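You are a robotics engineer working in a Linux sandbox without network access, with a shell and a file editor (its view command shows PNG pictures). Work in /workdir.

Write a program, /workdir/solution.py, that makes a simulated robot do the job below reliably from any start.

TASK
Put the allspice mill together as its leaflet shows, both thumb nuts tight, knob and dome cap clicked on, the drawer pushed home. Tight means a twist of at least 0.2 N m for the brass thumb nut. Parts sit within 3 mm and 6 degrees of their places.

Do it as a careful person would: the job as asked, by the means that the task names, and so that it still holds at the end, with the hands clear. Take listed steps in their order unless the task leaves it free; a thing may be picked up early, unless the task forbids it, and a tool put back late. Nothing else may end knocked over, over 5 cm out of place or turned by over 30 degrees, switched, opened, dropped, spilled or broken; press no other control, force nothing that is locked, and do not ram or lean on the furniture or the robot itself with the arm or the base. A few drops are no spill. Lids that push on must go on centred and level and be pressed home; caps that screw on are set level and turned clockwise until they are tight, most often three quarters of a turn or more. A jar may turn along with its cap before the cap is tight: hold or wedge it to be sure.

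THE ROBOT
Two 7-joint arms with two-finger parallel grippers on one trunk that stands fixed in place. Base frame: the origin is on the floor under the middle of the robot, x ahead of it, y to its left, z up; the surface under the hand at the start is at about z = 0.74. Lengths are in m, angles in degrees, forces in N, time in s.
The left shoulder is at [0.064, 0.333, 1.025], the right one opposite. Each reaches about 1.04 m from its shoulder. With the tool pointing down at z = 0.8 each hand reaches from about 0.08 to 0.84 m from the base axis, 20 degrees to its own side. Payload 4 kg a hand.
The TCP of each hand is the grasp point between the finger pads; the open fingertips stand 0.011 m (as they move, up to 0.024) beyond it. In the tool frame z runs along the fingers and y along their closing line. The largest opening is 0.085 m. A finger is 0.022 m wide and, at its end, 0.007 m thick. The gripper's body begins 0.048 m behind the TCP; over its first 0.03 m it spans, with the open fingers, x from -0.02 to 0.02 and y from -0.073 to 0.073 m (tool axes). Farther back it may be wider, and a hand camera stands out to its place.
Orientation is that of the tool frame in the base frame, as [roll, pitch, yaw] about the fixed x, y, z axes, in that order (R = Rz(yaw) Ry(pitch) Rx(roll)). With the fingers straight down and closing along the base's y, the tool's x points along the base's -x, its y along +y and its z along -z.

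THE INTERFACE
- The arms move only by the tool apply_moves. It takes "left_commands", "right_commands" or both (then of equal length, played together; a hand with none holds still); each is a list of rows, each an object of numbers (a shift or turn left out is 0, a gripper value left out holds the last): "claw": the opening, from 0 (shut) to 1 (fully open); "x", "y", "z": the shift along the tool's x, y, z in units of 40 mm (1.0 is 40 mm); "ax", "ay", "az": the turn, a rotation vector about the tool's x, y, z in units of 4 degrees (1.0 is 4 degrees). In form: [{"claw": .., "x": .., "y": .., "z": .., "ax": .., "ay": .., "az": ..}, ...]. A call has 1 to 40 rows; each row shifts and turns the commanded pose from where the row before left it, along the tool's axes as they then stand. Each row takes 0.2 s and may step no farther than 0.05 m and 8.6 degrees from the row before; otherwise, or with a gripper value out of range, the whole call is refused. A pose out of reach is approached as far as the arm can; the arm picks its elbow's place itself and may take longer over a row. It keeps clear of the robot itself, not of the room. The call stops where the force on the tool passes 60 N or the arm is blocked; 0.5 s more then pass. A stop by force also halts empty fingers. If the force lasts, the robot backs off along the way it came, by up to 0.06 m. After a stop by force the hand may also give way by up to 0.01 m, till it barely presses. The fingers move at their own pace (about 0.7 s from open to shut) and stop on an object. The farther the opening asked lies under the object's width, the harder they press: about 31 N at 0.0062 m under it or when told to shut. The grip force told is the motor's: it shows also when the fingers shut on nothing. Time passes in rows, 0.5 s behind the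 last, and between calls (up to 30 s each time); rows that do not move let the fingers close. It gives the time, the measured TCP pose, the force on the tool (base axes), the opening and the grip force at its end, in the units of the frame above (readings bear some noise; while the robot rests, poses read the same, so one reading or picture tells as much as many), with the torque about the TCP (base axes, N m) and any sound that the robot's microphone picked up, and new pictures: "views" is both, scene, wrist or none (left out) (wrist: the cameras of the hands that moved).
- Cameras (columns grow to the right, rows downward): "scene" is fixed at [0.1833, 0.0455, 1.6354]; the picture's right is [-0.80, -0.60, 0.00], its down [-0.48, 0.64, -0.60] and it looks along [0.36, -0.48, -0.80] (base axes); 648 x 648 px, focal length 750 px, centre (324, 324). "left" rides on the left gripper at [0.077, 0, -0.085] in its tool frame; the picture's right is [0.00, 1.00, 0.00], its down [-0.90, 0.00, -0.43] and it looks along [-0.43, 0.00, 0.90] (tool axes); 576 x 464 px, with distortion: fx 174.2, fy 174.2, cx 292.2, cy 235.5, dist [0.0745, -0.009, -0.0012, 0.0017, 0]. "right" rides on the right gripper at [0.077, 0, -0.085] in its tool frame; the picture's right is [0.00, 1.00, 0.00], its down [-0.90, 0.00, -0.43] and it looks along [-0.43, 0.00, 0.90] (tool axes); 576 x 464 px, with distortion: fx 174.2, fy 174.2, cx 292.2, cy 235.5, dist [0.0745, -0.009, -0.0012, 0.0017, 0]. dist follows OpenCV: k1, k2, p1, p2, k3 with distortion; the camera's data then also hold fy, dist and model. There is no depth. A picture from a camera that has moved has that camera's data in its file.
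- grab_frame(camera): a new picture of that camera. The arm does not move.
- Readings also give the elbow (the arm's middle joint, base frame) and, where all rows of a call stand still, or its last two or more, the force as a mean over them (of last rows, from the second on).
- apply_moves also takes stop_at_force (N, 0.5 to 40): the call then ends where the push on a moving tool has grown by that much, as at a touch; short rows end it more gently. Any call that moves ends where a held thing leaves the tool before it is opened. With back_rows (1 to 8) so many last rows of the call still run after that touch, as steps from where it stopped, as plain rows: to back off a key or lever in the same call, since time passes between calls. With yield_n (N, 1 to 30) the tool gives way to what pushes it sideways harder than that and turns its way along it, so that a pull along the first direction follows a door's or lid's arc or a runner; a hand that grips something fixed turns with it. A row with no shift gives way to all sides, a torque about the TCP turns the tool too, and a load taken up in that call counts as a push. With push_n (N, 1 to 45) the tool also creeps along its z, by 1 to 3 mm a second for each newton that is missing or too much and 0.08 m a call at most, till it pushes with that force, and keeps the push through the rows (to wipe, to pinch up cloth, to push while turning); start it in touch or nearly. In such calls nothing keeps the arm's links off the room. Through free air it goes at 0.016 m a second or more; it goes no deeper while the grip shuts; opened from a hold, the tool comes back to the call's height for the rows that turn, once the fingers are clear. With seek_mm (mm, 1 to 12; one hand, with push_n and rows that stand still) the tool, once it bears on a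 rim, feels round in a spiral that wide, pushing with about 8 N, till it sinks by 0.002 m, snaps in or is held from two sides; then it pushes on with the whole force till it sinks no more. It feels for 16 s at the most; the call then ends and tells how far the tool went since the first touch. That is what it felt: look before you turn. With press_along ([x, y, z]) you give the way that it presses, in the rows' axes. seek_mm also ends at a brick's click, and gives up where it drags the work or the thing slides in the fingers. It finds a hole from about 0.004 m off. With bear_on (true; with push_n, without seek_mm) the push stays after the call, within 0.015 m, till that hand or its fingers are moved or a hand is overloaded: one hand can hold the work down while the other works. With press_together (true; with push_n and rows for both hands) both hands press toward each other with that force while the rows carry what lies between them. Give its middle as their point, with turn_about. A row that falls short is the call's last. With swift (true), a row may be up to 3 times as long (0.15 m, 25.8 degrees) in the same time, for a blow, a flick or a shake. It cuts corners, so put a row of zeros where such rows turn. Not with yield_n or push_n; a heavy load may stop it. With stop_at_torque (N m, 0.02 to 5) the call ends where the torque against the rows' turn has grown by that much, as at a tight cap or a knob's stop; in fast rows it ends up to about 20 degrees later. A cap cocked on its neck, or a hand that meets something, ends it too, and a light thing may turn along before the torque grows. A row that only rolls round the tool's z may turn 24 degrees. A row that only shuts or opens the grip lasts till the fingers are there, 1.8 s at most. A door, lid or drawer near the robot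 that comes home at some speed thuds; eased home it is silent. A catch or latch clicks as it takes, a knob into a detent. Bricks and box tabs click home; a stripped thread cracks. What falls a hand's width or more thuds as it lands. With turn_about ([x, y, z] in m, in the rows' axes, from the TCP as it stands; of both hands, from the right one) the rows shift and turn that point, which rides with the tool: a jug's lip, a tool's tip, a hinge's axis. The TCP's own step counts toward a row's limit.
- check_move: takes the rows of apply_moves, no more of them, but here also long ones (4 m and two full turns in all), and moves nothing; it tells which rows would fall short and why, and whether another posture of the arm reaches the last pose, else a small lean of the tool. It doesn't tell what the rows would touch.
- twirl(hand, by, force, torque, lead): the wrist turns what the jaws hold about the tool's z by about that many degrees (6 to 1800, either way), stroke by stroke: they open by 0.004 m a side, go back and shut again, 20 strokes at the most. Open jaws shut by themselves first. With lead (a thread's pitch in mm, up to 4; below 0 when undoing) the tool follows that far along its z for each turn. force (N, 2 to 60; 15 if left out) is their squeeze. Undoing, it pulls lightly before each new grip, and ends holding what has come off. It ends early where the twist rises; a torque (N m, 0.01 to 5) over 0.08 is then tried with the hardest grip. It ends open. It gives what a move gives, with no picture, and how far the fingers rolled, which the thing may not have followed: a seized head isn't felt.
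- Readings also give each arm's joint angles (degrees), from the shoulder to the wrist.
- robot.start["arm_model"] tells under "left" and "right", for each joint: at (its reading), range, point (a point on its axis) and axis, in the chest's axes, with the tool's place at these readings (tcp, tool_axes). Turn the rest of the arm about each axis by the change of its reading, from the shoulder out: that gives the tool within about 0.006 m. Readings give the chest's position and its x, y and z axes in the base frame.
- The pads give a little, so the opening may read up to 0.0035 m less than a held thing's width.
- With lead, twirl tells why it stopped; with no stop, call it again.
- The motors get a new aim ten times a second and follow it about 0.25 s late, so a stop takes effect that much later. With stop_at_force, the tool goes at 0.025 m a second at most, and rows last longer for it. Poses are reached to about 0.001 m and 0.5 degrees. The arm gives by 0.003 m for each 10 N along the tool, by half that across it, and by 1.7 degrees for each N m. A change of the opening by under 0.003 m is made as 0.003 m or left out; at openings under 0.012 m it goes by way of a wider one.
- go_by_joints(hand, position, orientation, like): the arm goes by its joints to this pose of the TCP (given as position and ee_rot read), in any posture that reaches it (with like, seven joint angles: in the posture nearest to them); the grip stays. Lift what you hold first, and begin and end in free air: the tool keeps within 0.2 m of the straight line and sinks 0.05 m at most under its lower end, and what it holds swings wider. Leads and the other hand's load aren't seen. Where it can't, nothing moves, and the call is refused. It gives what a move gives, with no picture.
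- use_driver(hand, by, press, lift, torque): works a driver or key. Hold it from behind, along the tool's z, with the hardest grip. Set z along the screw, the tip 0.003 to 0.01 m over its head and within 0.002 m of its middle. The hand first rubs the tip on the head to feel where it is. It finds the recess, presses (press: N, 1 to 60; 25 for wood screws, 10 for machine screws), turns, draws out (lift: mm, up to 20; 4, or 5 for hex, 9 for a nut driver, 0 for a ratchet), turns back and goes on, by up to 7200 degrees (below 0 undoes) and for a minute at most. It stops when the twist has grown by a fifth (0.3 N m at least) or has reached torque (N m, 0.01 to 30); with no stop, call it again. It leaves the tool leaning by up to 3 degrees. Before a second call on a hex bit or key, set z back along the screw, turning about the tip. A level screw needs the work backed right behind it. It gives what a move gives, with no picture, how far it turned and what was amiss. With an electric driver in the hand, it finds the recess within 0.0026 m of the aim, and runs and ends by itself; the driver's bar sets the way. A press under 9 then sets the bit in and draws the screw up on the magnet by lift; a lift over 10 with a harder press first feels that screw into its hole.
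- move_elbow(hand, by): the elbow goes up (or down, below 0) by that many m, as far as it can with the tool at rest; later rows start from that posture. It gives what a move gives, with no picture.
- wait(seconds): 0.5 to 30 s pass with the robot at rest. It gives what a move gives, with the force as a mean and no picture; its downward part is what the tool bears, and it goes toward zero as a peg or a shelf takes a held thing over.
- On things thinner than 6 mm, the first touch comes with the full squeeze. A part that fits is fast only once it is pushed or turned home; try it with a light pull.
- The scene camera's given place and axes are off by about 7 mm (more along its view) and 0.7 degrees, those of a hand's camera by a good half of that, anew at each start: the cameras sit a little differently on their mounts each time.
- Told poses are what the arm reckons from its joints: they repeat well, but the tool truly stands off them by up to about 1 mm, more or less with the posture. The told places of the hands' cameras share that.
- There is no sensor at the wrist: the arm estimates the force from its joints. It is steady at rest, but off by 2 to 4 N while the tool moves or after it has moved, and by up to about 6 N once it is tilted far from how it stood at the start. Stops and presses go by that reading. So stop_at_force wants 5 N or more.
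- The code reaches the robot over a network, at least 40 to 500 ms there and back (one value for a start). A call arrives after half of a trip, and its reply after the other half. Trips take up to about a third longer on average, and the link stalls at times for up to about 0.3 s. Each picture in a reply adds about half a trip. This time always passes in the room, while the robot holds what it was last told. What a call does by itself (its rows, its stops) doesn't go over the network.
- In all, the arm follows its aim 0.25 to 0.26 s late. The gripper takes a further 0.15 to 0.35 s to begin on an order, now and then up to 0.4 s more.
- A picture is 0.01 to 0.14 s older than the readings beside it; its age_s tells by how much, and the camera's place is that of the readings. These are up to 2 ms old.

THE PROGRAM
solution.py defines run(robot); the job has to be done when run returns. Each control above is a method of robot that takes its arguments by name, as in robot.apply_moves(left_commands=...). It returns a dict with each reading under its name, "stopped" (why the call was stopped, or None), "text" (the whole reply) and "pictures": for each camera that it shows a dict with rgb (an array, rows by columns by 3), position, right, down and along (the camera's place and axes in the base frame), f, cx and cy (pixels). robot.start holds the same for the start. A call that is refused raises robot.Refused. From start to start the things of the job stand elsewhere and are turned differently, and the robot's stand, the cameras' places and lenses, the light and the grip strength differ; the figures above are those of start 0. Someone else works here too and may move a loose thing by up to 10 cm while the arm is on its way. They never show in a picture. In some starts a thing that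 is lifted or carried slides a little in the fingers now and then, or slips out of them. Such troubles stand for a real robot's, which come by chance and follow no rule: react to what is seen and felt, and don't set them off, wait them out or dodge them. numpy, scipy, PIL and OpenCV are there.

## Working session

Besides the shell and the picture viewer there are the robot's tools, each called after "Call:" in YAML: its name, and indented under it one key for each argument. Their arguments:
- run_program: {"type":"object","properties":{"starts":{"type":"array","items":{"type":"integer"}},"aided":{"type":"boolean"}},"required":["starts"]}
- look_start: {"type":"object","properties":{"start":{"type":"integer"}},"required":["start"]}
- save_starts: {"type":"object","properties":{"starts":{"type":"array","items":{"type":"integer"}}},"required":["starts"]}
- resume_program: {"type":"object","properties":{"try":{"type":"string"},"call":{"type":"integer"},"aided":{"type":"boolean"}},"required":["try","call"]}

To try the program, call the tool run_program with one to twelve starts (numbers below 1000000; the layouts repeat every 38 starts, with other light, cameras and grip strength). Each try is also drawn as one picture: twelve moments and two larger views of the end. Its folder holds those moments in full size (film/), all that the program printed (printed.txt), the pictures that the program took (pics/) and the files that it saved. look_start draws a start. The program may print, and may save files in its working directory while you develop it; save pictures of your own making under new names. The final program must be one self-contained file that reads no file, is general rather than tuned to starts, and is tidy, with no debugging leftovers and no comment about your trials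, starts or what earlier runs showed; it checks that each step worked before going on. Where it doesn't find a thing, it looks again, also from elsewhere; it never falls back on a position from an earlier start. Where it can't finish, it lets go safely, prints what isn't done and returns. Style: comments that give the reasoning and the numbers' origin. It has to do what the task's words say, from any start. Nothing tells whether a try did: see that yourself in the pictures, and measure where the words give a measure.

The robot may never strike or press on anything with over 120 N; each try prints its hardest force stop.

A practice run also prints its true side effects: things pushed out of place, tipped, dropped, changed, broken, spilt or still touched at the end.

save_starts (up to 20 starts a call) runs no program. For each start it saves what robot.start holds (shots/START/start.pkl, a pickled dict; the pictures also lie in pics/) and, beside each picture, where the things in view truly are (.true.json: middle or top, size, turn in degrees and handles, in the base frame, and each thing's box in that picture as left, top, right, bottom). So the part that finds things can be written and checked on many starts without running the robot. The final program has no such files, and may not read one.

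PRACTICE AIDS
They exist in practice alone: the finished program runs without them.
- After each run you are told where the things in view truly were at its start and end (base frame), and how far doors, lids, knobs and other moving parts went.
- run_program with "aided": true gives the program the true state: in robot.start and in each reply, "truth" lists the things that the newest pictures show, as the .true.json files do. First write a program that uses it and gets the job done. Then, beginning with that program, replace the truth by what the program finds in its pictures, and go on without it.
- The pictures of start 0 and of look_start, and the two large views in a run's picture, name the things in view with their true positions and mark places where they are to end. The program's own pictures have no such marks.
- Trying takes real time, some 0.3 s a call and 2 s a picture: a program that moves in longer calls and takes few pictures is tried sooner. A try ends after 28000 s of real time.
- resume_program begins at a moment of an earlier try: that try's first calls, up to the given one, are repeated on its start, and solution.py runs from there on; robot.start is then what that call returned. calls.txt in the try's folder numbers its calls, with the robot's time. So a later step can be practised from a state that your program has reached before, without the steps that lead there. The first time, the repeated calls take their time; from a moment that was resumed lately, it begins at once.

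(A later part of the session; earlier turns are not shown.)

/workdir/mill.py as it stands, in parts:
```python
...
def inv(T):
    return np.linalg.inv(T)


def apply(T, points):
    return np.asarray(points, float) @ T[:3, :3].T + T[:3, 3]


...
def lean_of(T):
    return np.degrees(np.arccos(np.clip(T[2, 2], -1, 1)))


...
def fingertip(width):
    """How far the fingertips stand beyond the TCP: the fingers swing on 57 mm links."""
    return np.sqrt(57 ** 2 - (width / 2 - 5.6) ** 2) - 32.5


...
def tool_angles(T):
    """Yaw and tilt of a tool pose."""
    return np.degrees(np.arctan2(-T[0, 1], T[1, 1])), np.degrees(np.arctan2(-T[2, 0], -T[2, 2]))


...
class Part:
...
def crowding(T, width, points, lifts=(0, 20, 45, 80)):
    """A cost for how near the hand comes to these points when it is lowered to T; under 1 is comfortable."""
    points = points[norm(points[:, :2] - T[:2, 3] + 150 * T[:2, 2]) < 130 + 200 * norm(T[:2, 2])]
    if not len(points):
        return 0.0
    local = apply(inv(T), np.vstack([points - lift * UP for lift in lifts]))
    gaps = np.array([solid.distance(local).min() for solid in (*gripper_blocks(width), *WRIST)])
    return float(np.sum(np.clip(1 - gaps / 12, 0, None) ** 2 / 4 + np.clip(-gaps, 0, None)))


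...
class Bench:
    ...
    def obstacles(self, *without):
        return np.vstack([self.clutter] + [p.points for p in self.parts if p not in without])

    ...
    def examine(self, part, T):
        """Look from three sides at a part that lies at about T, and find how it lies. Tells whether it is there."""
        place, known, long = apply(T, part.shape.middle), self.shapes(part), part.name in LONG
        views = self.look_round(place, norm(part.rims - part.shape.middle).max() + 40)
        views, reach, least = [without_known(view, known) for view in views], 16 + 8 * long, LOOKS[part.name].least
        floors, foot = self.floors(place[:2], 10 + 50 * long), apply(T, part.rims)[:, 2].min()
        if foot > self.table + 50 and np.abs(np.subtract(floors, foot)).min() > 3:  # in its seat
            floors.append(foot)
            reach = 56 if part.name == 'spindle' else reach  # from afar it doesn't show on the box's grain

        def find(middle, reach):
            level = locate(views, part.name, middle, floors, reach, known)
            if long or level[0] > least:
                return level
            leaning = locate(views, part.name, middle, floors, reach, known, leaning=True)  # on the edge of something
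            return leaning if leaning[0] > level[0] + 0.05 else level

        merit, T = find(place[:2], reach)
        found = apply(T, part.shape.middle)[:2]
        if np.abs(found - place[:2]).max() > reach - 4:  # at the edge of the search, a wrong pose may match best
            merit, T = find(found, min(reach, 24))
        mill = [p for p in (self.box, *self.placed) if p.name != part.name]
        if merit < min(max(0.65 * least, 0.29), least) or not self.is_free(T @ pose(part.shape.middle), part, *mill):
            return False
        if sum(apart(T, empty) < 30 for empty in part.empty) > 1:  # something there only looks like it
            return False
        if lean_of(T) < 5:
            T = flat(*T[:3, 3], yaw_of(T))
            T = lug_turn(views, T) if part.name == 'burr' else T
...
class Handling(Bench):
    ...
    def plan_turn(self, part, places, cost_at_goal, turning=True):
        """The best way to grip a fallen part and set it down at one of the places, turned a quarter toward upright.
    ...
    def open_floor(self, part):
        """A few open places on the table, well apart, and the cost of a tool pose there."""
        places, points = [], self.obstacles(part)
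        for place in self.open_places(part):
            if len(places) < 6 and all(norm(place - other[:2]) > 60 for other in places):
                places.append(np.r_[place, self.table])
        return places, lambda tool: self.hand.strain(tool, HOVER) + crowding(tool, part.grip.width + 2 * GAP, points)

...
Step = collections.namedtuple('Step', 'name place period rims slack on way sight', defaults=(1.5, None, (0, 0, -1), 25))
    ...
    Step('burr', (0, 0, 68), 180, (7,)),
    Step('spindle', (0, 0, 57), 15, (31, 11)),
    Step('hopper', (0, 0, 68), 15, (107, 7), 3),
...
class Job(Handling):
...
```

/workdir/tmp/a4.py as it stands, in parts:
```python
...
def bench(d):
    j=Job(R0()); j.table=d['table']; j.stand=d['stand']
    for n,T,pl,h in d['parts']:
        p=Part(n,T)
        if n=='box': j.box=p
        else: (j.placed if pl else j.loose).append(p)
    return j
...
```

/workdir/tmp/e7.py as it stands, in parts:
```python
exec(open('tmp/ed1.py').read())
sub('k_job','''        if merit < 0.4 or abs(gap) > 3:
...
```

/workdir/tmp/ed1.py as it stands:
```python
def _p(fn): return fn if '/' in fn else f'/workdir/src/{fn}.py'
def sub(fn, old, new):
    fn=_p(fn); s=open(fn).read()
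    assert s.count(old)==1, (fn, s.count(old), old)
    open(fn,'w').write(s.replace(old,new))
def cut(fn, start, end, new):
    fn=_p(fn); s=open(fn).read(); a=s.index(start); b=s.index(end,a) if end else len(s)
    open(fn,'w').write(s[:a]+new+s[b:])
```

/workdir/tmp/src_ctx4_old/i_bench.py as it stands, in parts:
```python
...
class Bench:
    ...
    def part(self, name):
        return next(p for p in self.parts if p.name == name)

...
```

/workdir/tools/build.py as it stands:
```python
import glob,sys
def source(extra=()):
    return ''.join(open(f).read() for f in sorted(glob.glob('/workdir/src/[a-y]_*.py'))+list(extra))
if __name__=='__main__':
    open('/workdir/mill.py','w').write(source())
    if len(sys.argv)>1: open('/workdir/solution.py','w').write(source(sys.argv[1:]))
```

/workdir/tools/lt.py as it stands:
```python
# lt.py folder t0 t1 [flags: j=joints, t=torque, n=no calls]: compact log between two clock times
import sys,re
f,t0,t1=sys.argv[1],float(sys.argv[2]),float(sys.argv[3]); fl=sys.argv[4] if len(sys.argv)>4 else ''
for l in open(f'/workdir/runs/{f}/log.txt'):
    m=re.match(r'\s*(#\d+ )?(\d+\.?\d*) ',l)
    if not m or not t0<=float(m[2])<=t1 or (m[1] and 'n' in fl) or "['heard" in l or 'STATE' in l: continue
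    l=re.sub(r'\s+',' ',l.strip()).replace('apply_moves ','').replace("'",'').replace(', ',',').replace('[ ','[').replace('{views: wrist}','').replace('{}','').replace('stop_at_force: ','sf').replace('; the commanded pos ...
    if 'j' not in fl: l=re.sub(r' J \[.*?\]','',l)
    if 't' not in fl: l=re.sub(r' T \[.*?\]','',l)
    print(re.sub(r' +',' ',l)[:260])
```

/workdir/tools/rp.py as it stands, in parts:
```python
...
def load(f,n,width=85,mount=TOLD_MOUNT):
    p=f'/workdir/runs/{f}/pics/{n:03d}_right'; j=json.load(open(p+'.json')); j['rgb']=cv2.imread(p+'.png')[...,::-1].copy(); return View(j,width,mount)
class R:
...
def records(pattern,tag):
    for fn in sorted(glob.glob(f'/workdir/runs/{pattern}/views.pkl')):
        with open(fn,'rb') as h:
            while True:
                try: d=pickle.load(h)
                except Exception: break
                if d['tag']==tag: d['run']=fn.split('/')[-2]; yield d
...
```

```bash
cd /workdir; sed -n 260,500p src/k_job.py; cat src/z_run.py
```

```text
        """Push the knob or the cap down its pin until it clicks."""
        hand = self.hand
        for force in forces:
            if not part.clicked:
                hand.heard = ''
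                hand.go(moved(hand.T, -10 * UP), 1.5, stop_at_force=force)
                part.clicked = 'snap' in hand.heard

    def make_room(self, part):
        """If a part has twice not been gripped, take away a loose neighbour that leaves no room for a finger."""
        gaps = [(part.shape.distance(apply(inv(part.T), other.points)).min(), i) for i, other in enumerate(self.loose)
                if other is not part and not other.lost and other.name != 'spindle']
        if len(part.misses) > 1 and not part.lost and gaps and min(gaps)[0] < 25:
            part.misses = []
            self.set_aside(self.loose[min(gaps)[1]])

    def count_in(self, part):
        self.loose.remove(part)
        self.placed.append(part)
        self.held, part.clicked = None, 'snap' in self.hand.heard

    def place(self, step):
        hand = self.hand
        if self.lacks(step.name) and not any(p.name == step.name and p.lost for p in self.loose):
            self.loose.append(Part(step.name, flat()))
            self.loose[-1].lost = True
        part = min((p for p in self.loose if p.name == step.name), key=lambda p: (not p.lost, apart(p.T, self.seats(step)[0])))
        if self.dropped_in(part, step):
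            return self.count_in(part)
        if step.name == 'crank' and part.T[2, 3] < self.table + 50:  # unless it has fallen onto the mill
            self.square_spindle(step)
        self.make_room(part)
        points = self.obstacles(part)
        self.take(part, self.seats(step), lambda tool: self.seat_cost(step, tool, points))
        hand.heard = ''
        part.T = self.set_in(step)
        self.count_in(part)
        if step.name == 'bridge':  # the crank's weight will lean the spindle to +x, so use up the play the other way
            hand.go(moved(part.T @ inv(self.hold), -1.2 * self.box.T[:3, 0]))
        if step.name in ('knob', 'cap'):
            self.snap(part, (15, 22))
            # Pressing has shoved the crank and the spindle aside: draw them back.
            off = (part.T - hand.T @ self.hold)[:3, 3]
            hand.go(moved(hand.T, (*off[:2], 3 if step.name == 'knob' else 1)), 1.5, stop_at_force=15)
        self.let_go(part.width, 50 if step.name == 'drawer' else max(step.rims[0], 40))
        if step.name == 'crank':
            part.T = part.T @ pose(turn=(0, SAG, 0))
        if step.name != 'drawer' and not part.clicked:
            self.check(part)

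    # --- Making the parts fast

    def upright_tool(self, T, grip, turns, width):
        """Go to just above a grip on a thing that stands at T on the mill, at the best of these turns, and take a picture."""
        hand, points = self.hand, self.clutter
        tool = min((T @ grip_pose(grip, turn, 0) for turn in turns),
                   key=lambda P: hand.strain(P, 40) + crowding(P, width, points) + abs(hand.yaw_at(P) - hand.yaw) / 300)
        on_box = inv(self.box.T) @ tool
        self.travel(moved(tool, 40 * UP), width)
        view = hand.view()
        if self.measure_box(view) < 0.25:
            raise Astray("the box isn't where it was")
        return self.box.T @ on_box, view

    def reach_down(self, tool):
        if not self.lower(tool) and (self.hand.T - tool)[2, 3] > 2:
            self.rise(40)
            raise Trouble('the fingers met something on the mill')

    def screw_down(self, step):
        """Turn a nut in strokes of 270 degrees, until the twist has ended three strokes in a row.

        A weak grip slips round the nut before the twist ends a stroke, at about 0.012 N m for each newton of it;
        so the strokes also end one and a half turns after the thread's six."""
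        hand, nut = self.hand, self.placed[-1]
        seat, opening = flat(*step.place) @ flat(z=-THREAD), nut.width + 8
        tool, _ = self.upright_tool(self.box.T @ seat, nut.grip, range(0, 360, 15), opening)
        self.reach_down(tool)
        middle, stops = hand.middle_yaw(tool), 0
        while stops < 3 and nut.turned < 360 * (THREAD + 1.5):
            if hand.yaw < middle - 60:
                hand.roll(middle + 135)
            hand.go(tool_pose(tool[:3, 3], hand.yaw))
            hand.grip(nut.width - 10)
            start, gripped = hand.yaw, abs(hand.width - nut.width) < 3
            if gripped:
                hand.roll(middle - 135, stop_at_torque=TIGHT)
                nut.turned += start - hand.yaw
                stops = stops + 1 if hand.stopped else 0
            hand.grip(opening)
            if not gripped:
                break
        self.rise(40, look=True)
        views = [hand.view()]
        views.append(self.look_from(tool_pose(hand.T[:3, 3], hand.yaw + 100 * np.sign(middle - hand.yaw))))
        self.measure_box(views[-1])
        nut.T = self.box.T @ seat
        merit, gap = self.measure_part(nut, views), (inv(self.box.T @ seat) @ nut.T)[2, 3]
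        self.measure_part(self.fitted('bridge'), views[-1:])
        if merit < 0.4 and not gripped:
            self.miss(nut)
        if merit < 0.4 or gap > 2:
            nut.turned = 360 * (THREAD - gap - 1)
            raise Trouble("a thumb nut isn't down on the bridge")

    def square_spindle(self, step):
        """Turn the spindle's square to the box's axes, for the crank.

        It is too small and too shiny to be seen, but the pads can feel it: flat between them it is 5.8 mm wide,
        across its corners 8.2 mm. They also draw it flat from a little askew."""
        hand, opening = self.hand, 18
        T = moved(self.box.T @ flat(*PLACES['spindle']), self.seat_offset(step))
        tool, _ = self.upright_tool(T, SQUARE, range(0, 360, 90), opening)
        self.reach_down(tool)
        square = hand.yaw_at(tool)
        side = np.sign(hand.middle_yaw(tool) - square)
        for turn in (0, 30, 60, 15, 45, 75):
            hand.roll(square + side * turn)
            hand.grip(0)
            if flat_on := hand.width < SQUARE.width + 0.9:
                hand.roll(square)
            hand.grip(opening)
            if flat_on:
                break
        self.rise(40)
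        if not flat_on:
            raise Trouble("the spindle's square couldn't be felt")

    def press_on(self):
        """If the knob or the cap slid in the grip before it clicked, press on its top with the shut fingertips."""
        part = self.placed[-1]
        if not part.clicked:
            tool, _ = self.upright_tool(part.T, Grip(0, part.shape.height + 8), range(0, 360, 15), 0)
            self.lower(moved(tool, -8 * UP))
            self.snap(part, (15, 22, 30))
            self.rise(50)
        if not part.clicked:
            raise Trouble(f"the {part.name} doesn't click on")

    def point_crank(self):
        """See that the crank points along the box's x; the fingers swing it there by shutting on its knob."""
        hand, crank, knob, beyond = self.hand, self.fitted('crank'), self.fitted('knob'), 0.0
        crank.T = flat(*crank.T[:3, 3], yaw_of(crank.T))
        for tried in range(4):
            knob.T = crank.T @ flat(PIN, 0, 4.8)
            tool, view = self.upright_tool(self.box.T @ flat(*PLACES['knob']), knob.grip, (0, 180), knob.width + 30)
            self.measure_part(crank, [view])
            off = apply(inv(self.box.T) @ crank.T, (PIN, 0, 0))[1]
            if abs(off) < 1.5 + tried / 3:
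                return
            beyond -= off * (tried > 0)  # it springs back by its play
            self.reach_down(moved(tool, np.clip(beyond, -8, 8) * self.box.T[:3, 1]))
            hand.grip(knob.width - 2)
            self.let_go(knob.width + 10, 40)
        raise Trouble("the crank doesn't stay pointing to the right")

    def push_home(self):
        """Push the drawer's knob with the side of the shut fingers, until the drawer goes no farther."""
        hand, drawer, inward = self.hand, self.placed[-1], self.box.T[:3, 1]
        points, knob = self.obstacles(drawer), self.box.T @ DRAWER_HOME @ DRAWER_KNOB
        # The fingers are 22 mm wide, and meet the ball 9 mm above their tips.
        tools = [knob @ tool_pose((0, 0, 0), yaw, tilt) @ pose((-side * 20, 0, 9 - fingertip(0)))
                 for tilt in GRIPS['drawer'].tilts for yaw, side in ((90, -1), (270, 1))]
        tool = min(tools, key=lambda T: abs(tool_angles(T)[1]) / 20 + abs(hand.yaw_at(T) - hand.yaw) / 180
                   + sum(hand.strain(P, 45) + crowding(P, 0, points) for P in (T, moved(T, -58 * inward))))
        behind, on_box = moved(tool, -58 * inward), inv(self.box.T) @ tool
        self.travel(moved(behind, 45 * UP), 0, look=False)
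        if self.lower(behind):
            self.lower(moved(tool, -3 * inward), 8, inward)  # the box itself slides at 11 N
            hand.go(moved(tool, 8 * inward), 1.5, stop_at_force=8)
        pushed = hand.T
        hand.go(moved(hand.T, -25 * inward))
        self.rise(70, look=True)
        self.measure_box(hand.view())
        short = (self.box.T @ on_box - pushed)[:3, 3] @ inward
        drawer.T = moved(self.box.T @ DRAWER_HOME, -short * inward)
        if short < -5:  # the fingers met nothing
            self.miss(drawer)
        if short > 2.5:
            raise Trouble("the drawer isn't home")

    # --- The order of things

    def attempt(self, action, *arguments):
        """Try something several times, each time with an empty hand, and after a new survey if things have gone astray."""
        astray = False
        for tried in range(10):
            try:
                if self.held:
                    self.put_back()
                if (astray or tried == 6) and action != self.survey:
                    self.survey()
                return action(*arguments)
            except Trouble as trouble:
                astray = isinstance(trouble, Astray)
                if tried == 9:
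                    raise

    def prepare(self):
        """Take the left hand out of the way, find the parts, and make room to work."""
        left = read_pose(self.hand.robot.start, 'left')
        self.hand.robot.apply_moves(left_commands=rows_through(left, between(left, tool_pose((350, 300, 1120), 0))))
        self.attempt(self.survey)
        if any(map(self.lacks, LOOKS)):
            self.attempt(self.survey)
        self.attempt(self.shift_box)

    def do_step(self, number):
        step = STEPS[number]
        if len(self.placed) == number:
            self.place(step)
        if step.name == 'nut':
            self.screw_down(step)
        if step.name in ('knob', 'cap'):
            self.press_on()
        if step.name == 'cap':
            self.point_crank()
        if step.name == 'drawer':
            self.push_home()

    def assemble(self):
        for number in range(len(self.placed), len(STEPS)):
            self.attempt(self.do_step, number)

    def withdraw(self):
        """Set down what is still held, and take the hand up and away from the mill."""
        hand = self.hand
        if self.held:
            try:
                self.put_back()
            except Trouble:
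                pass
        if self.held:  # as low as it goes, right where it is
            hand.go(moved(hand.T, (self.table - hand.T[2, 3]) * UP), 4, stop_at_force=6)
            self.let_go(self.held.width)
        place = (450, hand.shoulder[1], self.table + ALOFT)
        self.travel(tool_pose(place, np.clip(hand.yaw, 90, 270)), OPEN, look=False)


def run(robot):
    job = Job(robot)
    try:
        job.prepare()
        job.assemble()
        print('The mill is put together.')
    except Exception as trouble:  # whatever it is, what is held has to be set down
        left = ', '.join(step.name for step in STEPS[len(job.placed):]) or 'none'
        print(f'The mill is not finished: {trouble}. Parts that are not set in: {left}.')
    try:
        job.withdraw()
    except Trouble as trouble:
        print(f"The hand couldn't be taken away: {trouble}.")
```

```bash
cd /workdir; export OMP_NUM_THREADS=1 OPENBLAS_NUM_THREADS=1; ls runs | tail -8; python3 tools/lt.py 031_start27 135 190 | cut -c1-220 | head -70
```

```text
029_start32
029_start33
029_start35
029_start37
030_start21
031_start27
032_start25
033_start33
135 locate spindle 3 56 [700. -408.] [740. 808. 797.] merit 0.38 mid [717.3 -365.5 821.9] lean 113 axis 70 yaw 73 cpu 44.9
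135 examine spindle True rest 1 truth [717. -366. 821.] foot 786 yaw 57.0 tilt 113
135 searched spindle True truth [717. -366. 821.] foot 786 yaw 57.0 tilt 113 in box frame [([-45.0,9.0,81.0],113)]
135 plan spindle cost 80.3 pick [716. -369. 840.] [-110. 30.] put [685. -407. 845.] [173. -83.] cpu 0.1
135 plan spindle {turning: False} cost 2.1 pick [712. -380. 842.] [-110. -15.] put [532. -390. 786.] [173. -15.] cpu 0.4
#49 171.2 n=28 claw=21 -> [711.2 -380.8 897.3] [-179.7,-14.8,69.4] F [0.9,1.2,-0.6] w 0.0216 0.0
#50 173.5 n=11 {sf6} -> [712.4 -380.6 875.1] [179.8,-15.2,69.6] F [-0.5,0.2,1.5] w 0.0216 0.1 stopped in row 9: the force on the tool changed by as much as was asked; the commanded pose now lies on the rows line,as far a
#51 174.9 n=6 {sf6} -> [712.1 -380.3 875.1] [179.8,-15.2,69.6] F [0.1,0.5,1.4] w 0.0216 0.4 stopped in row 4: the force on the tool changed by as much as was asked; the commanded pose now lies on the rows line,as far alo
#52 175.7 n=1 claw=21 -> [712.2 -380.2 875.1] [179.7,-15.2,69.6] F [0.47,0.46,0.95] w 0.0216 0.3
#53 176.6 n=2 -> [711.9 -378.6 930.6] [179.7,-15.2,69.6] F [0.2,0.3,0.7] w 0.0216 0.1
#54 179.1 n=9 claw=85 -> [725.2 -426.3 920.6] [-180.0,-0.2,97.3] F [-0.3,1.25,0.15] w 0.0852 0.0
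#55 183.3 n=18 claw=85 -> [727.7 -365.8 920.2] [179.9,0.0,-2.7] F [0.5,0.0,0.9] w 0.0852 0.1
#56 187.6 n=18 claw=85 -> [715.5 -375.7 920.5] [-180.0,0.1,-102.9] F [0.0,0.3,2.4] w 0.0852 0.1
188 locate spindle 3 56 [717. -366.] [740. 808. 797.] merit 0.39 mid [717.1 -365.7 821.5] lean 113 axis 70 yaw 66 cpu 46.3
188 examine spindle True rest 1 truth [717. -366. 821.] foot 786 yaw 57.0 tilt 113
188 TROUBLE the spindle wasnt gripped
188 plan spindle cost 87.2 pick [716. -370. 840.] [-110. 30.] put [685. -407. 845.] [173. -83.] cpu 0.0
188 plan spindle {turning: False} cost 2.3 pick [712. -379. 842.] [70. 10.] put [563. -393. 786.] [173. 10.] cpu 0.4
```

```bash
cd /workdir; cat tmp/dbg.py; cat tools/rp.py
```

```text
# ---- debugging aids, not part of the final program
import pickle, traceback, time as _time
np.set_printoptions(precision=2, suppress=True, linewidth=200)
_N={'walnut mill box':'box','ring burr':'burr','burr spindle':'spindle','copper hopper':'hopper','iron bridge':'bridge','brass bush':'bush','red grind ring':'ring','steel crank':'crank','catch drawer':'drawer','brass thumb nut':'nut','black dome cap':'cap','walnut crank knob':'knob'}
_LOG=open('log.txt','w'); _SHOTS=[]; _J=[None]; _TRUTH={}; _LIMIT=[1300]
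class TimeUp(Exception): pass
def P(*a):
    h=_J[0].hand
    print(f"{h.reply['clock']:.0f}", *a, file=_LOG, flush=True)
def V6(T): return np.r_[T[:3,3],turn_of(T)]
class Spy:
    def __init__(s,r): s.r=r; s.start=r.start; s.Refused=r.Refused; s.n=0
    def __getattr__(s,k):
        f=getattr(s.r,k)
        def g(**kw):
            rep=f(**kw); s.n+=1
            nuts=[t for t in rep.get('truth') or [] if t['name']=='brass thumb nut']
            _TRUTH.update({t['name']:t for t in rep.get('truth') or [] if t['name']!='brass thumb nut'})
            if len(nuts)==2: _TRUTH['nut0'],_TRUTH['nut1']=nuts
            if len(nuts)==1: _TRUTH[min(('nut0','nut1'),key=lambda q:norm(np.subtract(_TRUTH[q]['centre'],nuts[0]['centre'])) if q in _TRUTH else 0.02)]=nuts[0]
            if (rep.get('clock') or 0)>_LIMIT[0]: raise TimeUp()
            o={a:b for a,b in kw.items() if 'commands' not in a and a!='press_along'}
            rows=kw.get('right_commands') or []
            t=rep.get('text','')
            extra=' | '.join(l for l in t.split('\n') if not l.startswith(('left_','right_','clock','chest','truth')) and l.strip() and 'pics/' not in l and 'joints allow' not in l)[:400].replace('the force on the tool changed by as much as was asked; the commanded pose now lies on the rows\' line, as far along as the tool got','FORCE').replace(' (right hand)','')
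            print(f"    #{s.n} {rep.get('clock')} {k} n={len(rows)} {'claw=%.0f'%(rows[0]['claw']*85) if rows and 'claw' in rows[0] else ''} {o} ->", np.array(rep.get('right_position',[0]))*1000, rep.get('right_ee_rot'), 'F',rep.get('right_mean force',rep.get('right_ft_force')),'T',rep.get('right_wrist_torque'),'w',rep.get('right_width'),rep.get('right_grasp_force'),'J',np.round(rep.get('right_joint angles',[0])).astype(int),extra, file=_LOG, flush=True)
            if k=='twirl': print(rep['clock'],'twirl',rep.get('fingers rolled'),rep.get('strokes'),rep.get('stopped'),rep['right_position'][2],file=_LOG)
            if 'heard' in t: print(rep['clock'],[l for l in t.split('\n') if 'heard' in l],file=_LOG)
            return rep
        return g
def shot(tag,view,items):
    uvs=[]
    for shape,T,hid,held in items:
        o=Outline(view,shape,T,hid,held)
        if len(o.points): uvs.append(o.draw(T)[0])
    if not uvs: return
    size=300; a=uvs[0]; lo=a.min(0)-14; hi=a.max(0)+14; c=(lo+hi)/2; S=size/(hi-lo).max()
    M=np.array([[S,0,size/2-c[0]*S],[0,S,size/2-c[1]*S]])
    im=cv2.warpAffine(view.rgb[...,::-1].copy(),M,(size,size),flags=cv2.INTER_CUBIC); im=(255*(im/255.)**0.7).astype(np.uint8)
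    for uv,col in zip(uvs,((0,255,0),(255,0,255),(255,255,0))):
        for p in uv@M[:,:2].T+M[:,2]:
            if abs(p).max()<5000: cv2.circle(im,(int(round(p[0]*4)),int(round(p[1]*4))),3,col,-1,cv2.LINE_AA,2)
    cv2.putText(im,tag,(3,14),0,0.45,(255,255,255),1,cv2.LINE_AA)
    cv2.imwrite(f'z{len(_SHOTS):03d}_{tag.split()[0]}_{tag.split()[1]}.jpg',im,[1,92]); _SHOTS.append(tag)
def pack(view): return {k:(cv2.imencode('.png',v)[1] if k=='rgb' else v) for k,v in view.__dict__.items() if k not in('field','free')}
def unpack(d):
    v=View.__new__(View); v.__dict__.update(d); v.rgb=cv2.imdecode(v.rgb,1); return v
def keep(tag,j,view,**more):
    d=dict(tag=tag,clock=j.hand.reply['clock'],view=[pack(v) for v in view] if isinstance(view,list) else pack(view),parts=[(p.name,p.T,p in j.placed,p is j.held) for p in j.parts],hold=j.hold,truth=list(_TRUTH.values()),table=j.table,stand=j.stand,**more)
    pickle.dump(d,open('views.pkl','ab'))
def wrapm(cls,name):
    def deco(f):
        orig=getattr(cls,name); setattr(cls,name,lambda s,*a,**k:f(orig,s,*a,**k))
    return deco
def true_of(j,part):
    c=[t for t in _TRUTH.values() if _N.get(t['name'])==part.name]
    if not c: return ''
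    t=min(c,key=lambda t:norm(np.array(t['centre'][:2])*1000-part.T[:2,3]))
    return f"truth {np.array(t['centre'])*1000} foot {t['foot_top_z'][0]*1000:.0f} yaw {t['yaw']} tilt {t['tilt']}"
def in_box(j,part):
    return [(apply(inv(j.box.T),np.array(t['centre'])*1000).round().tolist(),t['tilt']) for t in _TRUTH.values() if _N.get(t['name'])==part.name]
def true_hold(j):
    part=j.held; c=[t for t in j.hand.reply.get('truth') or [] if _N.get(t['name'])==part.name]
    if not c: return ''
    T=j.hand.T@j.first_hold; mid=apply(T,(35.5*(part.name=='crank'),0,dict(spindle=58.8,crank=9.4,drawer=20).get(part.name,part.shape.height/2)))
    t=min(c,key=lambda t:norm(np.array(t['centre'])*1000-mid)); d=(np.array(t['centre'])*1000-mid)@j.hand.T[:3,:3]
    return f"TRUE {d.round(1)} tilt {t['tilt']} (thought {lean_of(T):.0f})"+(' SLID' if norm(d)>2.2 or abs(t['tilt']-lean_of(T))>2 else '')
@wrapm(Bench,'survey')
def _(o,j):
    o(j); P('mount',V6(inv(TOLD_MOUNT)@j.hand.mount),'table %.1f'%j.table,'bias',np.median(j.hand.biases,axis=0),'cpu %.0f'%_time.process_time())
    P(len(j.parts),' '.join(f'{p.name} {p.T[0,3]:.0f},{p.T[1,3]:.0f},{yaw_of(p.T):.0f};' for p in j.parts))
    if j.surveys==1: dump(j,'bench.pkl'); pickle.dump([pack(v) for v in j.first_views],open('first.pkl','wb'))
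def dump(j,fn): pickle.dump(dict(parts=[(p.name,p.T) for p in j.parts],clutter=j.clutter,table=j.table,mount=j.hand.mount,start={k:v for k,v in j.hand.robot.start.items() if k!='pictures'}),open(fn,'wb'))
def state(j):
    d={k:v for k,v in j.__dict__.items() if k not in('hand','first_views')}; ps=lambda p:p and {k:v for k,v in vars(p).items() if k not in('shape','grip','rims')}
    d.update(laid_out=[ps(p) for p in j.laid_out],box=ps(j.box),placed=[ps(p) for p in j.placed],loose=[ps(p) for p in j.loose],held=None,n=j.hand.robot.n,mount=j.hand.mount,biases=j.hand.biases[-9:])
    pickle.dump(d,open(f'state{j.hand.robot.n}.pkl','wb')); P('STATE at call',j.hand.robot.n,'placed',len(j.placed))
@wrapm(Job,'do_step')
def _(o,j,*a):
    state(j); return o(j,*a)
@wrapm(Bench,'spot')
def _(o,j,part,view):
    keep('spot',j,view,name=part.name); T=part.T; r=o(j,part,view)
    m=recognise([view],part.name,part.T,1)[0]
    P('spot',part.name,r,'merit %.2f'%m,'moved',(part.T-T)[:2,3],'%.1f'%yaw_of(inv(T)@part.T),'tool yaw %.0f tilt %.0f'%(j.hand.yaw,j.hand.tilt),'' if r else true_of(j,part))
    shot(f'spot {part.name} {m:.2f}',view,[(part.shape,part.T,(),False)]); return r
@wrapm(Handling,'fit_hold')
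def _(o,j,views):
    view=views[-1]; keep('hold',j,view,name=j.held.name,first=j.first_hold); k,s,g=o(j,views); pads=flat(z=fingertip(j.hand.width)-5)
    f=lambda H:V6(inv(pads)@H@inv(j.first_hold)@pads)[[0,2,4]].round(1)
    P('hold',j.held.name,len(views),'kept',f(k),'slid',f(s),'gain %.2f'%g,'w %.1f'%j.hand.width,'yaw %.0f tilt %.0f'%(j.hand.yaw,j.hand.tilt),true_hold(j))
    hid=[(Shape(*gripper_blocks(j.held.width)),view.tool)]
    shot(f'hold {j.held.name} {g:.2f}',view,[(j.held.shape,view.tool@H,hid,True) for H in ((k,s) if g>0.03 else (k,))]); return k,s,g
@wrapm(Job,'measure_box')
def _(o,j,view):
    B=j.box.T; m=o(j,view); P('box q %.2f'%m,(j.box.T-B)[:2,3],'%.2f'%yaw_of(inv(B)@j.box.T)); return m
@wrapm(Job,'measure_part')
def _(o,j,part,views):
    keep('check',j,list(views),name=part.name); m=o(j,part,views); P('part',part.name,len(views),'q %.2f'%m,V6(inv(j.box.T)@part.T).round(1),true_of(j,part),'box yaw %.1f'%yaw_of(j.box.T))
    view=views[-1]; hid=[(p.shape,p.T) for p in (j.box,*j.placed) if p is not part]+([(j.held.shape,view.tool@j.hold)] if j.held else [])
    shot(f'part {part.name} {m:.2f}',view,[(part.shape,part.T,hid,False)]); return m
@wrapm(Handling,'sink')
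def _(o,j,seat,*a,**k):
    n=j.hand.robot.n; r=o(j,seat,*a,**k); P('sink',j.held.name,r,'calls',j.hand.robot.n-n,'off (box frame)',((j.hand.T@j.hold-seat)[:3,3]@j.box.T[:3,:3]).round(1),'F',j.hand.force); return r
def lie(part,T): return f"mid {apply(T,part.shape.middle).round(1)} lean {lean_of(T):.0f} axis {np.degrees(np.arctan2(T[1,2],T[0,2])):.0f} yaw {yaw_of(T):.0f}"
_VIEWS=[]
@wrapm(Bench,'look_round')
def _(o,j,*a):
    _VIEWS[:]=o(j,*a); return list(_VIEWS)
@wrapm(Bench,'sweep')
def _(o,j,*a):
    v=o(j,*a)
    if j.surveys: keep('sweep',j,list(v),lost=[p.name for p in j.loose if p.lost])
    return v
_locate=locate
def locate(views,name,place,floors,reach,known=(),leaning=False):
    t=_time.process_time(); m,T=_locate(views,name,place,floors,reach,known,leaning); _LAST[:]=m,T
    P('  locate',name,len(views),'leaning' if leaning else '',reach,np.round(place),np.round(floors),'merit %.2f'%m,lie(Part(name,T),T),'cpu %.1f'%(_time.process_time()-t)); return m,T
_LAST=[]
@wrapm(Bench,'examine')
def _(o,j,part,T):
    r=o(j,part,T); keep('examine',j,list(_VIEWS),name=part.name,guess=T,found=list(_LAST),own=[p is part for p in j.parts]); P('examine',part.name,r,'rest',part.rest,true_of(j,Part(part.name,_LAST[1])))
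    for v in _VIEWS[::2]: shot(f'exam {part.name} {_LAST[0]:.2f}',v,[(part.shape,_LAST[1],(),False)])
    return r
@wrapm(Bench,'search')
def _(o,j,part,goal):
    try: o(j,part,goal)
    finally: P('searched',part.name,not part.lost,true_of(j,part),'in box frame',in_box(j,part))
@wrapm(Job,'dropped_in')
def _(o,j,part,step):
    lost=part.lost; r=o(j,part,step)
    if lost: P('dropped_in',part.name,r,'lost',part.lost,in_box(j,part))
    return r
@wrapm(Handling,'choose_grip')
def _(o,j,part,*a):
    G,w=o(j,part,*a); P('grip',part.name,G[:3,3].round(),np.round(tool_angles(G)),w,'room',part.room); return G,w
@wrapm(Handling,'plan_turn')
def _(o,j,part,*a,**k):
    t=_time.process_time(); r=o(j,part,*a,**k)
    P('plan',part.name,k,'cost %.1f'%r[0],*([] if r[1] is None else ['pick',r[2][:3,3].round(),np.round(tool_angles(r[2])),'put',r[3][:3,3].round(),np.round(tool_angles(r[3]))]),'cpu %.1f'%(_time.process_time()-t)); return r
@wrapm(Job,'square_spindle')
def _(o,j,*a):
    P('square before',true_of(j,j.fitted('spindle')),'box yaw %.1f'%yaw_of(j.box.T))
    try: o(j,*a)
    finally: j.hand.robot.grab_frame(camera='right'); P('square after',true_of(j,j.fitted('spindle')))
@wrapm(Job,'screw_down')
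def _(o,j,*a):
    j.hand.robot.grab_frame(camera='right'); P('nut before',true_of(j,j.placed[-1]))
    try: o(j,*a)
    finally: P('nut after',true_of(j,j.placed[-1]),'turned %.0f'%j.placed[-1].turned)
@wrapm(Job,'box_way')
def _(o,j,hd):
    t=_time.process_time(); w,c=o(j,hd); P('box way',hd,w and ((w[-1]-j.box.T)[:2,3],yaw_of(inv(j.box.T)@w[-1])),[p.name for p in c],'cpu %.1f'%(_time.process_time()-t)); return w,c
_ti=Trouble.__init__
def _t(s,m): P('TROUBLE',m); _ti(s,m)
Trouble.__init__=_t
def resumed(robot,folder,n):
    """A Job in the state that an earlier try had at call n."""
    b=pickle.load(open(f'/workdir/runs/{folder}/bench.pkl','rb')); spy=Spy(robot); spy.start={**b['start'],**robot.start}; spy.n=n
    j=_J[0]=Job(spy); d=pickle.load(open(f'/workdir/runs/{folder}/state{n}.pkl','rb'))
    def mk(t): p=Part(t['name'],t['T']); vars(p).update(t); return p
    j.hand.mount,j.hand.biases=d.pop('mount'),d.pop('biases'); d.pop('mill_rims'); d.pop('n'); j.__dict__.update(d)
    j.box=mk(j.box); j.laid_out=[mk(t) for t in j.laid_out]; j.placed=[mk(t) for t in j.placed]; j.loose=[mk(t) for t in j.loose]; pickle.dump(b,open('bench.pkl','wb'))
    first=pickle.load(open(f'/workdir/runs/{folder}/first.pkl','rb')); pickle.dump(first,open('first.pkl','wb')); j.first_views=[unpack(v) for v in first]
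    return j
def guarded(f):
    try: f()
    except Exception: traceback.print_exc(file=_LOG); print(traceback.format_exc()[-200:])
def full(j):
    j.prepare(); j.assemble(); P('DONE'); print('DONE',j.hand.reply['clock']); j.withdraw()
def drop(j,part,step,rng):
    """Carry the part toward its seat and open the fingers somewhere on the way."""
    send=Hand.send
    def dropping(h,rows,width=None,**k):
        Hand.send=send; T=h.T; ok=[]
        for i,r in enumerate(rows):
            T=T@pose([r[a]*40 for a in 'xyz'],[r['a'+a]*4 for a in 'xyz'])
            if i and apart(T,j.box.T)>135: ok.append(i)
        i=int(rng.choice(ok)) if ok else 1
        rows=rows[:i+3]; rows[max(i-2,0)]['claw']=min((part.width+14)/85,1); send(h,rows); P('DROP',part.name,'from',(h.T@j.hold)[:3,3]); h.grip(0); return False
    Hand.send=dropping
    try: j.aim(step)
    except Trouble: pass
def drops(j,names,rng):
    j.prepare()
    for name in names:
        number=[s.name for s in STEPS].index(name); step=STEPS[number]; t0=j.hand.reply['clock']
        try:
            if name=='spindle' and not j.placed: j.attempt(j.do_step,0)
            part=next(p for p in j.loose if p.name==name); points=j.obstacles(part)
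            def get(): j.take(part,j.seats(step),lambda tool:j.seat_cost(step,tool,points))
            def tries(f):
                for k in range(4):
                    try:
                        if j.held: j.put_back()
                        return f()
                    except Trouble as e:
                        if k==3 or isinstance(e,Astray): raise
            tries(get); drop(j,part,step,rng)
            if name=='spindle': tries(lambda:j.place(step))
            else: tries(get); j.put_back()
            P('RECOVERED',name,'%.0f s'%(j.hand.reply['clock']-t0)); print('ok',name,end='; ')
        except Trouble as e: P('FAILED',name,e); print('FAILED',name,end='; '); j.held=None; j.hand.grip(OPEN)
        except TimeUp: raise
        except Exception: traceback.print_exc(file=_LOG); print('BUG',name,end='; '); j.held=None; j.hand.grip(OPEN)
def start_of(robot):
    import os,re,glob
    m=re.search(r'start(\d+)',os.getcwd())
    if m: return int(m[1])
    for f in glob.glob('/workdir/shots/*/key.txt'):
        if open(f).read()==str(robot.start['right_position']): return int(f.split('/')[-2])
DROPS={7:'spindle nut crank cap drawer',2:'spindle nut crank cap drawer',3:'burr bush ring knob nut',4:'spindle hopper bridge knob bush',5:'crank drawer nut burr cap',6:'ring bridge hopper crank spindle'}
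def truth_of(j,part):
    c=[t for t in _TRUTH.values() if _N.get(t['name'])==part.name]
    return min(c,key=lambda t:norm(np.array(t['centre'][:2])*1000-apply(part.T,part.shape.middle)[:2]))
def recentre(j,part,T):
    part.T=T; t=truth_of(j,part); part.T=moved(T,np.array(t['centre'])*1000-apply(T,part.shape.middle)); return t
def flips(j,rng):
    """Data: turn upright parts onto their sides and heads."""
    j.prepare(); parts=[p for p in j.loose if p.name!='bridge']; rng.shuffle(parts)
    for part in parts:
        try:
            mid=part.shape.middle; F=pose(mid)@pose(turn=(0,180,0))@pose(-mid)
            if part.name in ('spindle','crank','drawer','hopper','ring'):
                place=j.open_places(part)[0]; j.take(part,[flat(*place,j.table)],j.hand.strain)
                tool=tool_pose((*place,j.table+rng.uniform(90,150)+40*(part.name=='spindle')),j.hand.middle_yaw(pose((*place,0)))+rng.uniform(-90,90),rng.choice([-55,-45,35]))
                j.travel(tool,look=False); part.T=j.hand.T@j.hold; j.held=None; j.hand.grip(OPEN); j.hand.stay(12)
                part.lost=True; j.look_from(tool_pose((*place,j.table+250),j.hand.yaw)); t=recentre(j,part,flat(*place,j.table))
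                part.lost=not j.examine(part,moved(part.T,(*rng.uniform(-8,8,2),0)))
                continue
            recentre(j,part,part.T)
            for stroke in range(2):
                part.T=part.T@F; cost,*plan=j.plan_turn(part,*j.open_floor(part))
                if cost>8: part.T=part.T@F; break
                goal=j.grip_fallen(part,*plan); j.travel(moved(goal,25*UP),look=False); j.lower(moved(goal,-3*UP))
                T=part.T=j.hand.T@j.hold@F; j.let_go(part.width); t=recentre(j,part,T); T=part.T
                j.examine(part,moved(T,(*rng.uniform(-8,8,2),0))); P('EXPECT',part.name,lie(part,T),'GOT',lie(part,part.T),'true tilt',t['tilt'])
                if abs(t['tilt']-lean_of(T))>30: break
                if norm(part.T[:3,2]-T[:3,2])>0.5: recentre(j,part,T)
                if part.name in ('cap','knob'): break
        except Trouble as e:
            P('FAILED',part.name,e); j.held=None; j.hand.grip(OPEN)
    j.withdraw()
def slips(j,rng,plan):
    """The full job; the parts in the plan leave the fingers 0.8 to 4.5 s after they are lifted."""
    grasp,send,armed=Handling.grasp,Hand.send,[]
    def grasping(s,part,G,width):
        grasp(s,part,G,width); armed.clear()
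        if part.name in plan and s.placed_count==len(s.placed): plan.remove(part.name); armed[:]=[rng.uniform(0.8,4.5)+rng.choice([0,0,1.5])]
    def sending(h,rows,width=None,**k):
        if not(armed and j.held): return send(h,rows,width,**k)
        if armed[0]>0.2*len(rows)+0.4:
            t=h.reply['clock']; r=send(h,rows,width,**k); armed[0]-=h.reply['clock']-t; return r
        i=min(max(int(armed[0]/0.2),0),len(rows)-1); armed.clear(); part=j.held
        rows=rows[:i+3]; rows[max(i-2,0)]['claw']=min((part.width+14)/85,1); send(h,rows)
        P('DROP',part.name,'row',i,'from (box frame)',(inv(j.box.T)@h.T@j.hold)[:3,3].round()); h.stay(5); h.grip(0); return False
    place=Job.place
    def placing(s,step): s.placed_count=len(s.placed); return place(s,step)
    j.placed_count=-1; Handling.grasp,Hand.send,Job.place=grasping,sending,placing
    P('PLAN',plan); full(j)
RES={115:('029_start21',41),114:('029_start27',42),197:('029_start25',61),177:('029_start33',63),1083:('029_start37',362),350:('029_start23',124),393:('029_start20',142),102:('029_start24',33)}
def run(robot):
    c=robot.start['clock']
    if c>5:
        k=min(RES,key=lambda k:abs(k-c)); j=resumed(robot,*RES[k]); _LIMIT[0]=c+600; P('resumed',RES[k],c)
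        def go():
            for number in range(len(j.placed),min(len(j.placed)+MORE,12)): j.attempt(j.do_step,number); print('step ok',STEPS[number].name,j.hand.reply['clock'])
        guarded(go); P('end cpu %.0f'%_time.process_time()); return
    j=_J[0]=Job(Spy(robot)); s=globals()['s0']=start_of(robot); P('start',s)
    rng=np.random.default_rng(int(abs(robot.start['right_position'][0])*1e4+abs(robot.start['right_position'][1])*1e7)+SEED)
    plan=[str(n) for n in rng.permutation([s.name for s in STEPS])[:COUNT]]
    guarded(lambda:slips(j,rng,plan) if MODE=='slips' else full(j))
    P('end cpu %.0f'%_time.process_time()); _LOG.close()
MORE=1; MODE='slips'; SEED=0; COUNT=5; _LIMIT[0]=2100
# replay the pictures of an unaided run
import sys,glob,json,pickle,os; sys.path.insert(0,'/workdir')
from mill import *
import mill
np.set_printoptions(precision=2,suppress=True,linewidth=200)
def numbers(f): return sorted(int(p.split('/')[-1].split('_')[0]) for p in glob.glob(f'/workdir/runs/{f}/pics/*_right.png'))
def load(f,n,width=85,mount=TOLD_MOUNT):
    p=f'/workdir/runs/{f}/pics/{n:03d}_right'; j=json.load(open(p+'.json')); j['rgb']=cv2.imread(p+'.png')[...,::-1].copy(); return View(j,width,mount)
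class R:
    class Refused(Exception): pass
    start=pickle.load(open('/workdir/shots/8/start.pkl','rb'))
def job(f):
    j=Job(R()); ns=iter(numbers(f)[1:]); j.look_from=lambda T:load(f,next(ns),85,j.hand.mount); j.survey(); return j
def put(j,count):
    for step in STEPS[len(j.placed):count]:
        p=next(p for p in j.loose if p.name==step.name); j.loose.remove(p); j.placed.append(p); p.T=j.box.T@flat(*step.place)
def lie(name,T): return f"mid {apply(T,SHAPES[name].middle).round(1)} lean {lean_of(T):.0f}"
NAMES={'walnut mill box':'box','ring burr':'burr','burr spindle':'spindle','copper hopper':'hopper','iron bridge':'bridge','brass bush':'bush','red grind ring':'ring','steel crank':'crank','catch drawer':'drawer','brass thumb nut':'nut','black dome cap':'cap','walnut crank knob':'knob'}
def unpack(d):
    v=View.__new__(View); v.__dict__.update(d); v.rgb=cv2.imdecode(v.rgb,1); return v
def records(pattern,tag):
    for fn in sorted(glob.glob(f'/workdir/runs/{pattern}/views.pkl')):
        with open(fn,'rb') as h:
            while True:
                try: d=pickle.load(h)
                except Exception: break
                if d['tag']==tag: d['run']=fn.split('/')[-2]; yield d
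def truth_near(d,name,place):
    c=[t for t in d['truth'] if NAMES.get(t['name'])==name]
    return min(c,key=lambda t:norm(np.array(t['centre'][:2])*1000-place[:2]))
def crop(v,point,shapes=(),mm=60,size=212,tag=''):
    c=v.project(np.array(point,float)); s=size/(mm*v.focal[0]/norm(v.camera[:3,3]-point)); M=np.array([[s,0,size/2-c[0]*s],[0,s,size/2-c[1]*s]])
    im=cv2.warpAffine(v.rgb[...,::-1].copy(),M,(size,size),flags=cv2.INTER_CUBIC); im=(255*(im/255.)**0.7).astype(np.uint8)
    for (shape,T),col in zip(shapes,((0,255,0),(255,0,255))):
        o=Outline(v,shape,T)
        if len(o.points):
            for p in o.draw(T)[0]@M[:,:2].T+M[:,2]: cv2.circle(im,(int(p[0]*4),int(p[1]*4)),3,col,-1,cv2.LINE_AA,2)
    cv2.putText(im,tag,(3,12),0,0.4,(255,255,255),1,cv2.LINE_AA); return im
def sheet(ims,cols,fn='/workdir/tmp/m.png'):
    ims=list(ims)
    while len(ims)%cols: ims.append(ims[0]*0)
    cv2.imwrite(fn,np.vstack([np.hstack(ims[i:i+cols]) for i in range(0,len(ims),cols)]))
```

```bash
cd /workdir; export OMP_NUM_THREADS=1 OPENBLAS_NUM_THREADS=1; cp -r src tmp/src_ctx11_a; cat > tmp/e11.py <<'EOF'
exec(open('tmp/ed1.py').read())
sub('k_job',"Step('spindle', (0, 0, 57), 15, (31, 11)),","Step('spindle', (0, 0, 57), 15, (31, 11), 5),")
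sub('i_bench',"            merit, T = find(found, min(reach, 24))","            merit, T = max((merit, T), find(found, min(reach, 24)), key=lambda f: f[0])")
sub('i_bench',"            reach = 56 if part.name == 'spindle' else reach  # from afar it doesn't show on the box's grain",
"            if part.name == 'spindle' and lean_of(T) < 4:  # from afar it doesn't show on the box's grain\n                reach = 56")
sub('h_grips',"np.clip(1 - gaps / 12, 0, None) ** 2 / 4 + np.clip(-gaps, 0, None)","np.clip(1 - gaps / 12, 0, None) ** 2 / 4 + 4 * np.clip(-gaps, 0, None)")
EOF
python3 tmp/e11.py; python3 tools/build.py; cat > tmp/g1.py <<'EOF'
exec(open('/workdir/tools/rp.py').read())
import time
def mkjob(folder,n):
    b=pickle.load(open(f'/workdir/runs/{folder}/bench.pkl','rb'))
    class RR:
        class Refused(Exception): pass
        start={**R.start,**b['start']}
    j=Job(RR()); d=pickle.load(open(f'/workdir/runs/{folder}/state{n}.pkl','rb'))
    def mk(t): p=Part(t['name'],t['T']); vars(p).update(t); return p
    j.hand.mount,j.hand.biases=d.pop('mount'),d.pop('biases'); d.pop('mill_rims'); d.pop('n'); j.__dict__.update(d)
    j.box=mk(j.box); j.laid_out=[mk(t) for t in j.laid_out]; j.placed=[mk(t) for t in j.placed]; j.loose=[mk(t) for t in j.loose]
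    return j
if __name__=='__main__':
    j=mkjob('029_start27',42)
    d=next(records('031_start27','examine')); part=next(p for p in j.loose if p.name=='spindle'); part.T=d['found'][1]; part.lost=False
    print(d['found'][0], (inv(j.box.T)@part.T).round(2))
    for k in range(4):
        cost,w,tool,goal=j.plan_turn(part,*j.open_floor(part),turning=False)
        print(cost,w,(inv(j.box.T)@tool)[:3,3],tool_angles(tool),'on part',apply(inv(part.T)@tool,(0,0,fingertip(w))),'crowd',crowding(tool,w+part.room,j.obstacles(part)))
        part.misses.append(tool)
EOF
python3 tmp/g1.py; sed -n 1,60p src/b_parts.py; grep -n "def gripper_blocks" -A18 src/*.py
```

```text
0.38392395667634893 [[ -0.39   0.17  -0.91   8.39]
 [  0.05   0.98   0.17  -0.77]
 [  0.92   0.02  -0.39 104.35]
 [  0.     0.     0.     1.  ]]
2.066048432269094 8 [-29.35   6.27 101.45] (np.float64(-110.48298631196133), np.float64(-14.999999999999993)) on part [-7.11 -0.16 51.52] crowd 0.7788705518091973
2.3317205947033846 8 [-30.65   6.52 101.74] (np.float64(69.51701368803866), np.float64(10.000000000000005)) on part [-7.56 -0.17 50.88] crowd 1.044335983480706
5.066048432269095 8 [-29.35   6.27 101.45] (np.float64(-110.48298631196133), np.float64(-14.999999999999993)) on part [-7.11 -0.16 51.52] crowd 0.7788705518091973
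5.331720594703384 8 [-30.65   6.52 101.74] (np.float64(69.51701368803866), np.float64(10.000000000000005)) on part [-7.56 -0.17 50.88] crowd 1.044335983480706


# ---------------------------------------------------------------------------
# The mill's parts, as measured in the hand camera's pictures. z = 0 is a part's foot.
# ---------------------------------------------------------------------------

def around(half):
    return -half, half


POST = 52  # the two posts stand this far from the middle, along the box's x; the drawer side is its -y
PIN = 72  # from the crank's square hole to the pin for the knob, along the crank's x

SHAPES = dict(
    box=Shape(Block(around(69.5), around(69.5), (0, 10)),
              Block(around(59.5), around(57.7), (10, 53.7)),
              Block(around(65.9), around(62.9), (53.7, 67.5)),
              cylinder(24.2, 67.5, 74.4),
              *[cylinder(5.7, 67.5, 113.9, x) for x in around(POST)],
              *[cylinder(2.8, 113.9, 132.2, x) for x in around(POST)],
              holes=[cylinder(21, 67.5, 76), Block(around(30), around(3.2), (67.5, 76)),
                     *[cylinder(2.8, 56, 67.5, 0, y) for y in (-10.2, 0, 10.2)],
                     Block(around(26.9), (-57.7, 30), (10, 53))]),
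    burr=Shape(cylinder(19.7, 0, 20), Block(around(24), around(3), (0, 6.2)), holes=[Lathe((14, 0), (16.6, 20))]),
    spindle=Shape(cylinder(2.5, 0, 11), Lathe((12.4, 11), (5.6, 33)), cylinder(3.9, 33, 92),
                  Block(around(2.9), around(2.9), (92, 106)), cylinder(2.55, 106, 118)),
    hopper=Shape(cylinder(28.1, 0, 46.1), holes=[cylinder(26, 0, 46.1)]),
    bridge=Shape(Block(around(65.9), around(12), (0, 7.7)),
                 holes=[cylinder(6.5, 0, 7.7), *[cylinder(3.5, 0, 7.7, x) for x in around(POST)]]),
    nut=Shape(cylinder(6.4, 0, 4), cylinder(12.9, 4, 13.8), holes=[cylinder(3.2, 0, 13.8)]),
    bush=Shape(cylinder(5.8, 0, 7.6), cylinder(9.3, 7.6, 19.4), holes=[cylinder(4.35, 0, 19.4)]),
    ring=Shape(cylinder(16.9, 0.5, 13.6), holes=[cylinder(4.4, 0, 13.6)]),
    crank=Shape(Block(around(9.75), around(9.75), (0, 13.6)), Block((9.75, 73.5), around(7.5), (0, 4.5)),
                cylinder(7.5, 0, 4.5, 73.5), cylinder(2.45, 4.5, 19, PIN),
                holes=[Block(around(3.25), around(3.25), (0, 13.6))]),
    cap=Shape(Lathe((8.6, 0), (8.7, 12), (6.7, 16.7), (0.5, 17.8))),
    knob=Shape(Lathe((8.4, 0), (11.3, 5.7), (12, 11.7), (12.4, 17.7), (11.9, 22.7), (10.4, 26.2), (0.5, 27.8))),
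    drawer=Shape(Block(around(25.8), (-27, 54), (0, 39)), Block(around(28.7), (-33.5, -27), (0, 39.5)),
                 Lathe((4.7, 0), (8.1, 7), (9, 11), (8.9, 15), (5.1, 18), (0.5, 18.8), at=pose((0, -33.5, 22), (90, 0, 0))),
                 holes=[Block(around(23), (-27, 51.2), (3.6, 39))]),
)
ROUND = 'burr', 'spindle', 'hopper', 'nut', 'bush', 'ring', 'cap', 'knob'
# The stand, in the frame of the bridge as it is laid out on its ribs. The spindle stands in the smaller hole.
STAND = Shape(Block(around(78), (-23, 77), (-23, -7)), *[Block((x - 3, x + 3), around(18), (-7, 0)) for x in around(34)],
              holes=[cylinder(3, -19, -7, 35, 55), cylinder(6.5, -19, -7, -35, 55)])
src/c_camera.py:17:def gripper_blocks(width):
src/c_camera.py-18-    """Pads, finger backs, links and body in the tool frame, at this opening."""
src/c_camera.py-19-    y, z = width / 2, fingertip(width)
src/c_camera.py-20-    blocks = [Block(around(20), around(max(y + 31, 61)), (-95, -48))]
src/c_camera.py-21-    for s in (-1, 1):
src/c_camera.py-22-        blocks += [Block(around(11), (s * y, s * (y + 7)), (z - 38, z)),
src/c_camera.py-23-                   Block(around(12), (s * (y + 5), s * (y + 14)), (z - 38, z - 11)),
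src/c_camera.py-24-                   Block(around(14), (s * (y + 5), s * (y + 22)), (z - 45, z - 26)),
src/c_camera.py-25-                   Block(around(20), (s * (y + 1), s * (y + 31)), (-48, z - 38))]
src/c_camera.py-26-    return blocks
src/c_camera.py-27-
src/c_camera.py-28-
src/c_camera.py-29-class View:
src/c_camera.py-30-    """One picture of the hand camera, with the tool's pose and the camera's place on the tool."""
src/c_camera.py-31-
src/c_camera.py-32-    def __init__(self, picture, width, mount=TOLD_MOUNT):
src/c_camera.py-33-        told = np.eye(4)
src/c_camera.py-34-        axes = np.array([picture['right'], picture['down'], picture['along']]).T
src/c_camera.py-35-        told[:3, :3] = Rotation.from_matrix(axes).as_matrix()
```

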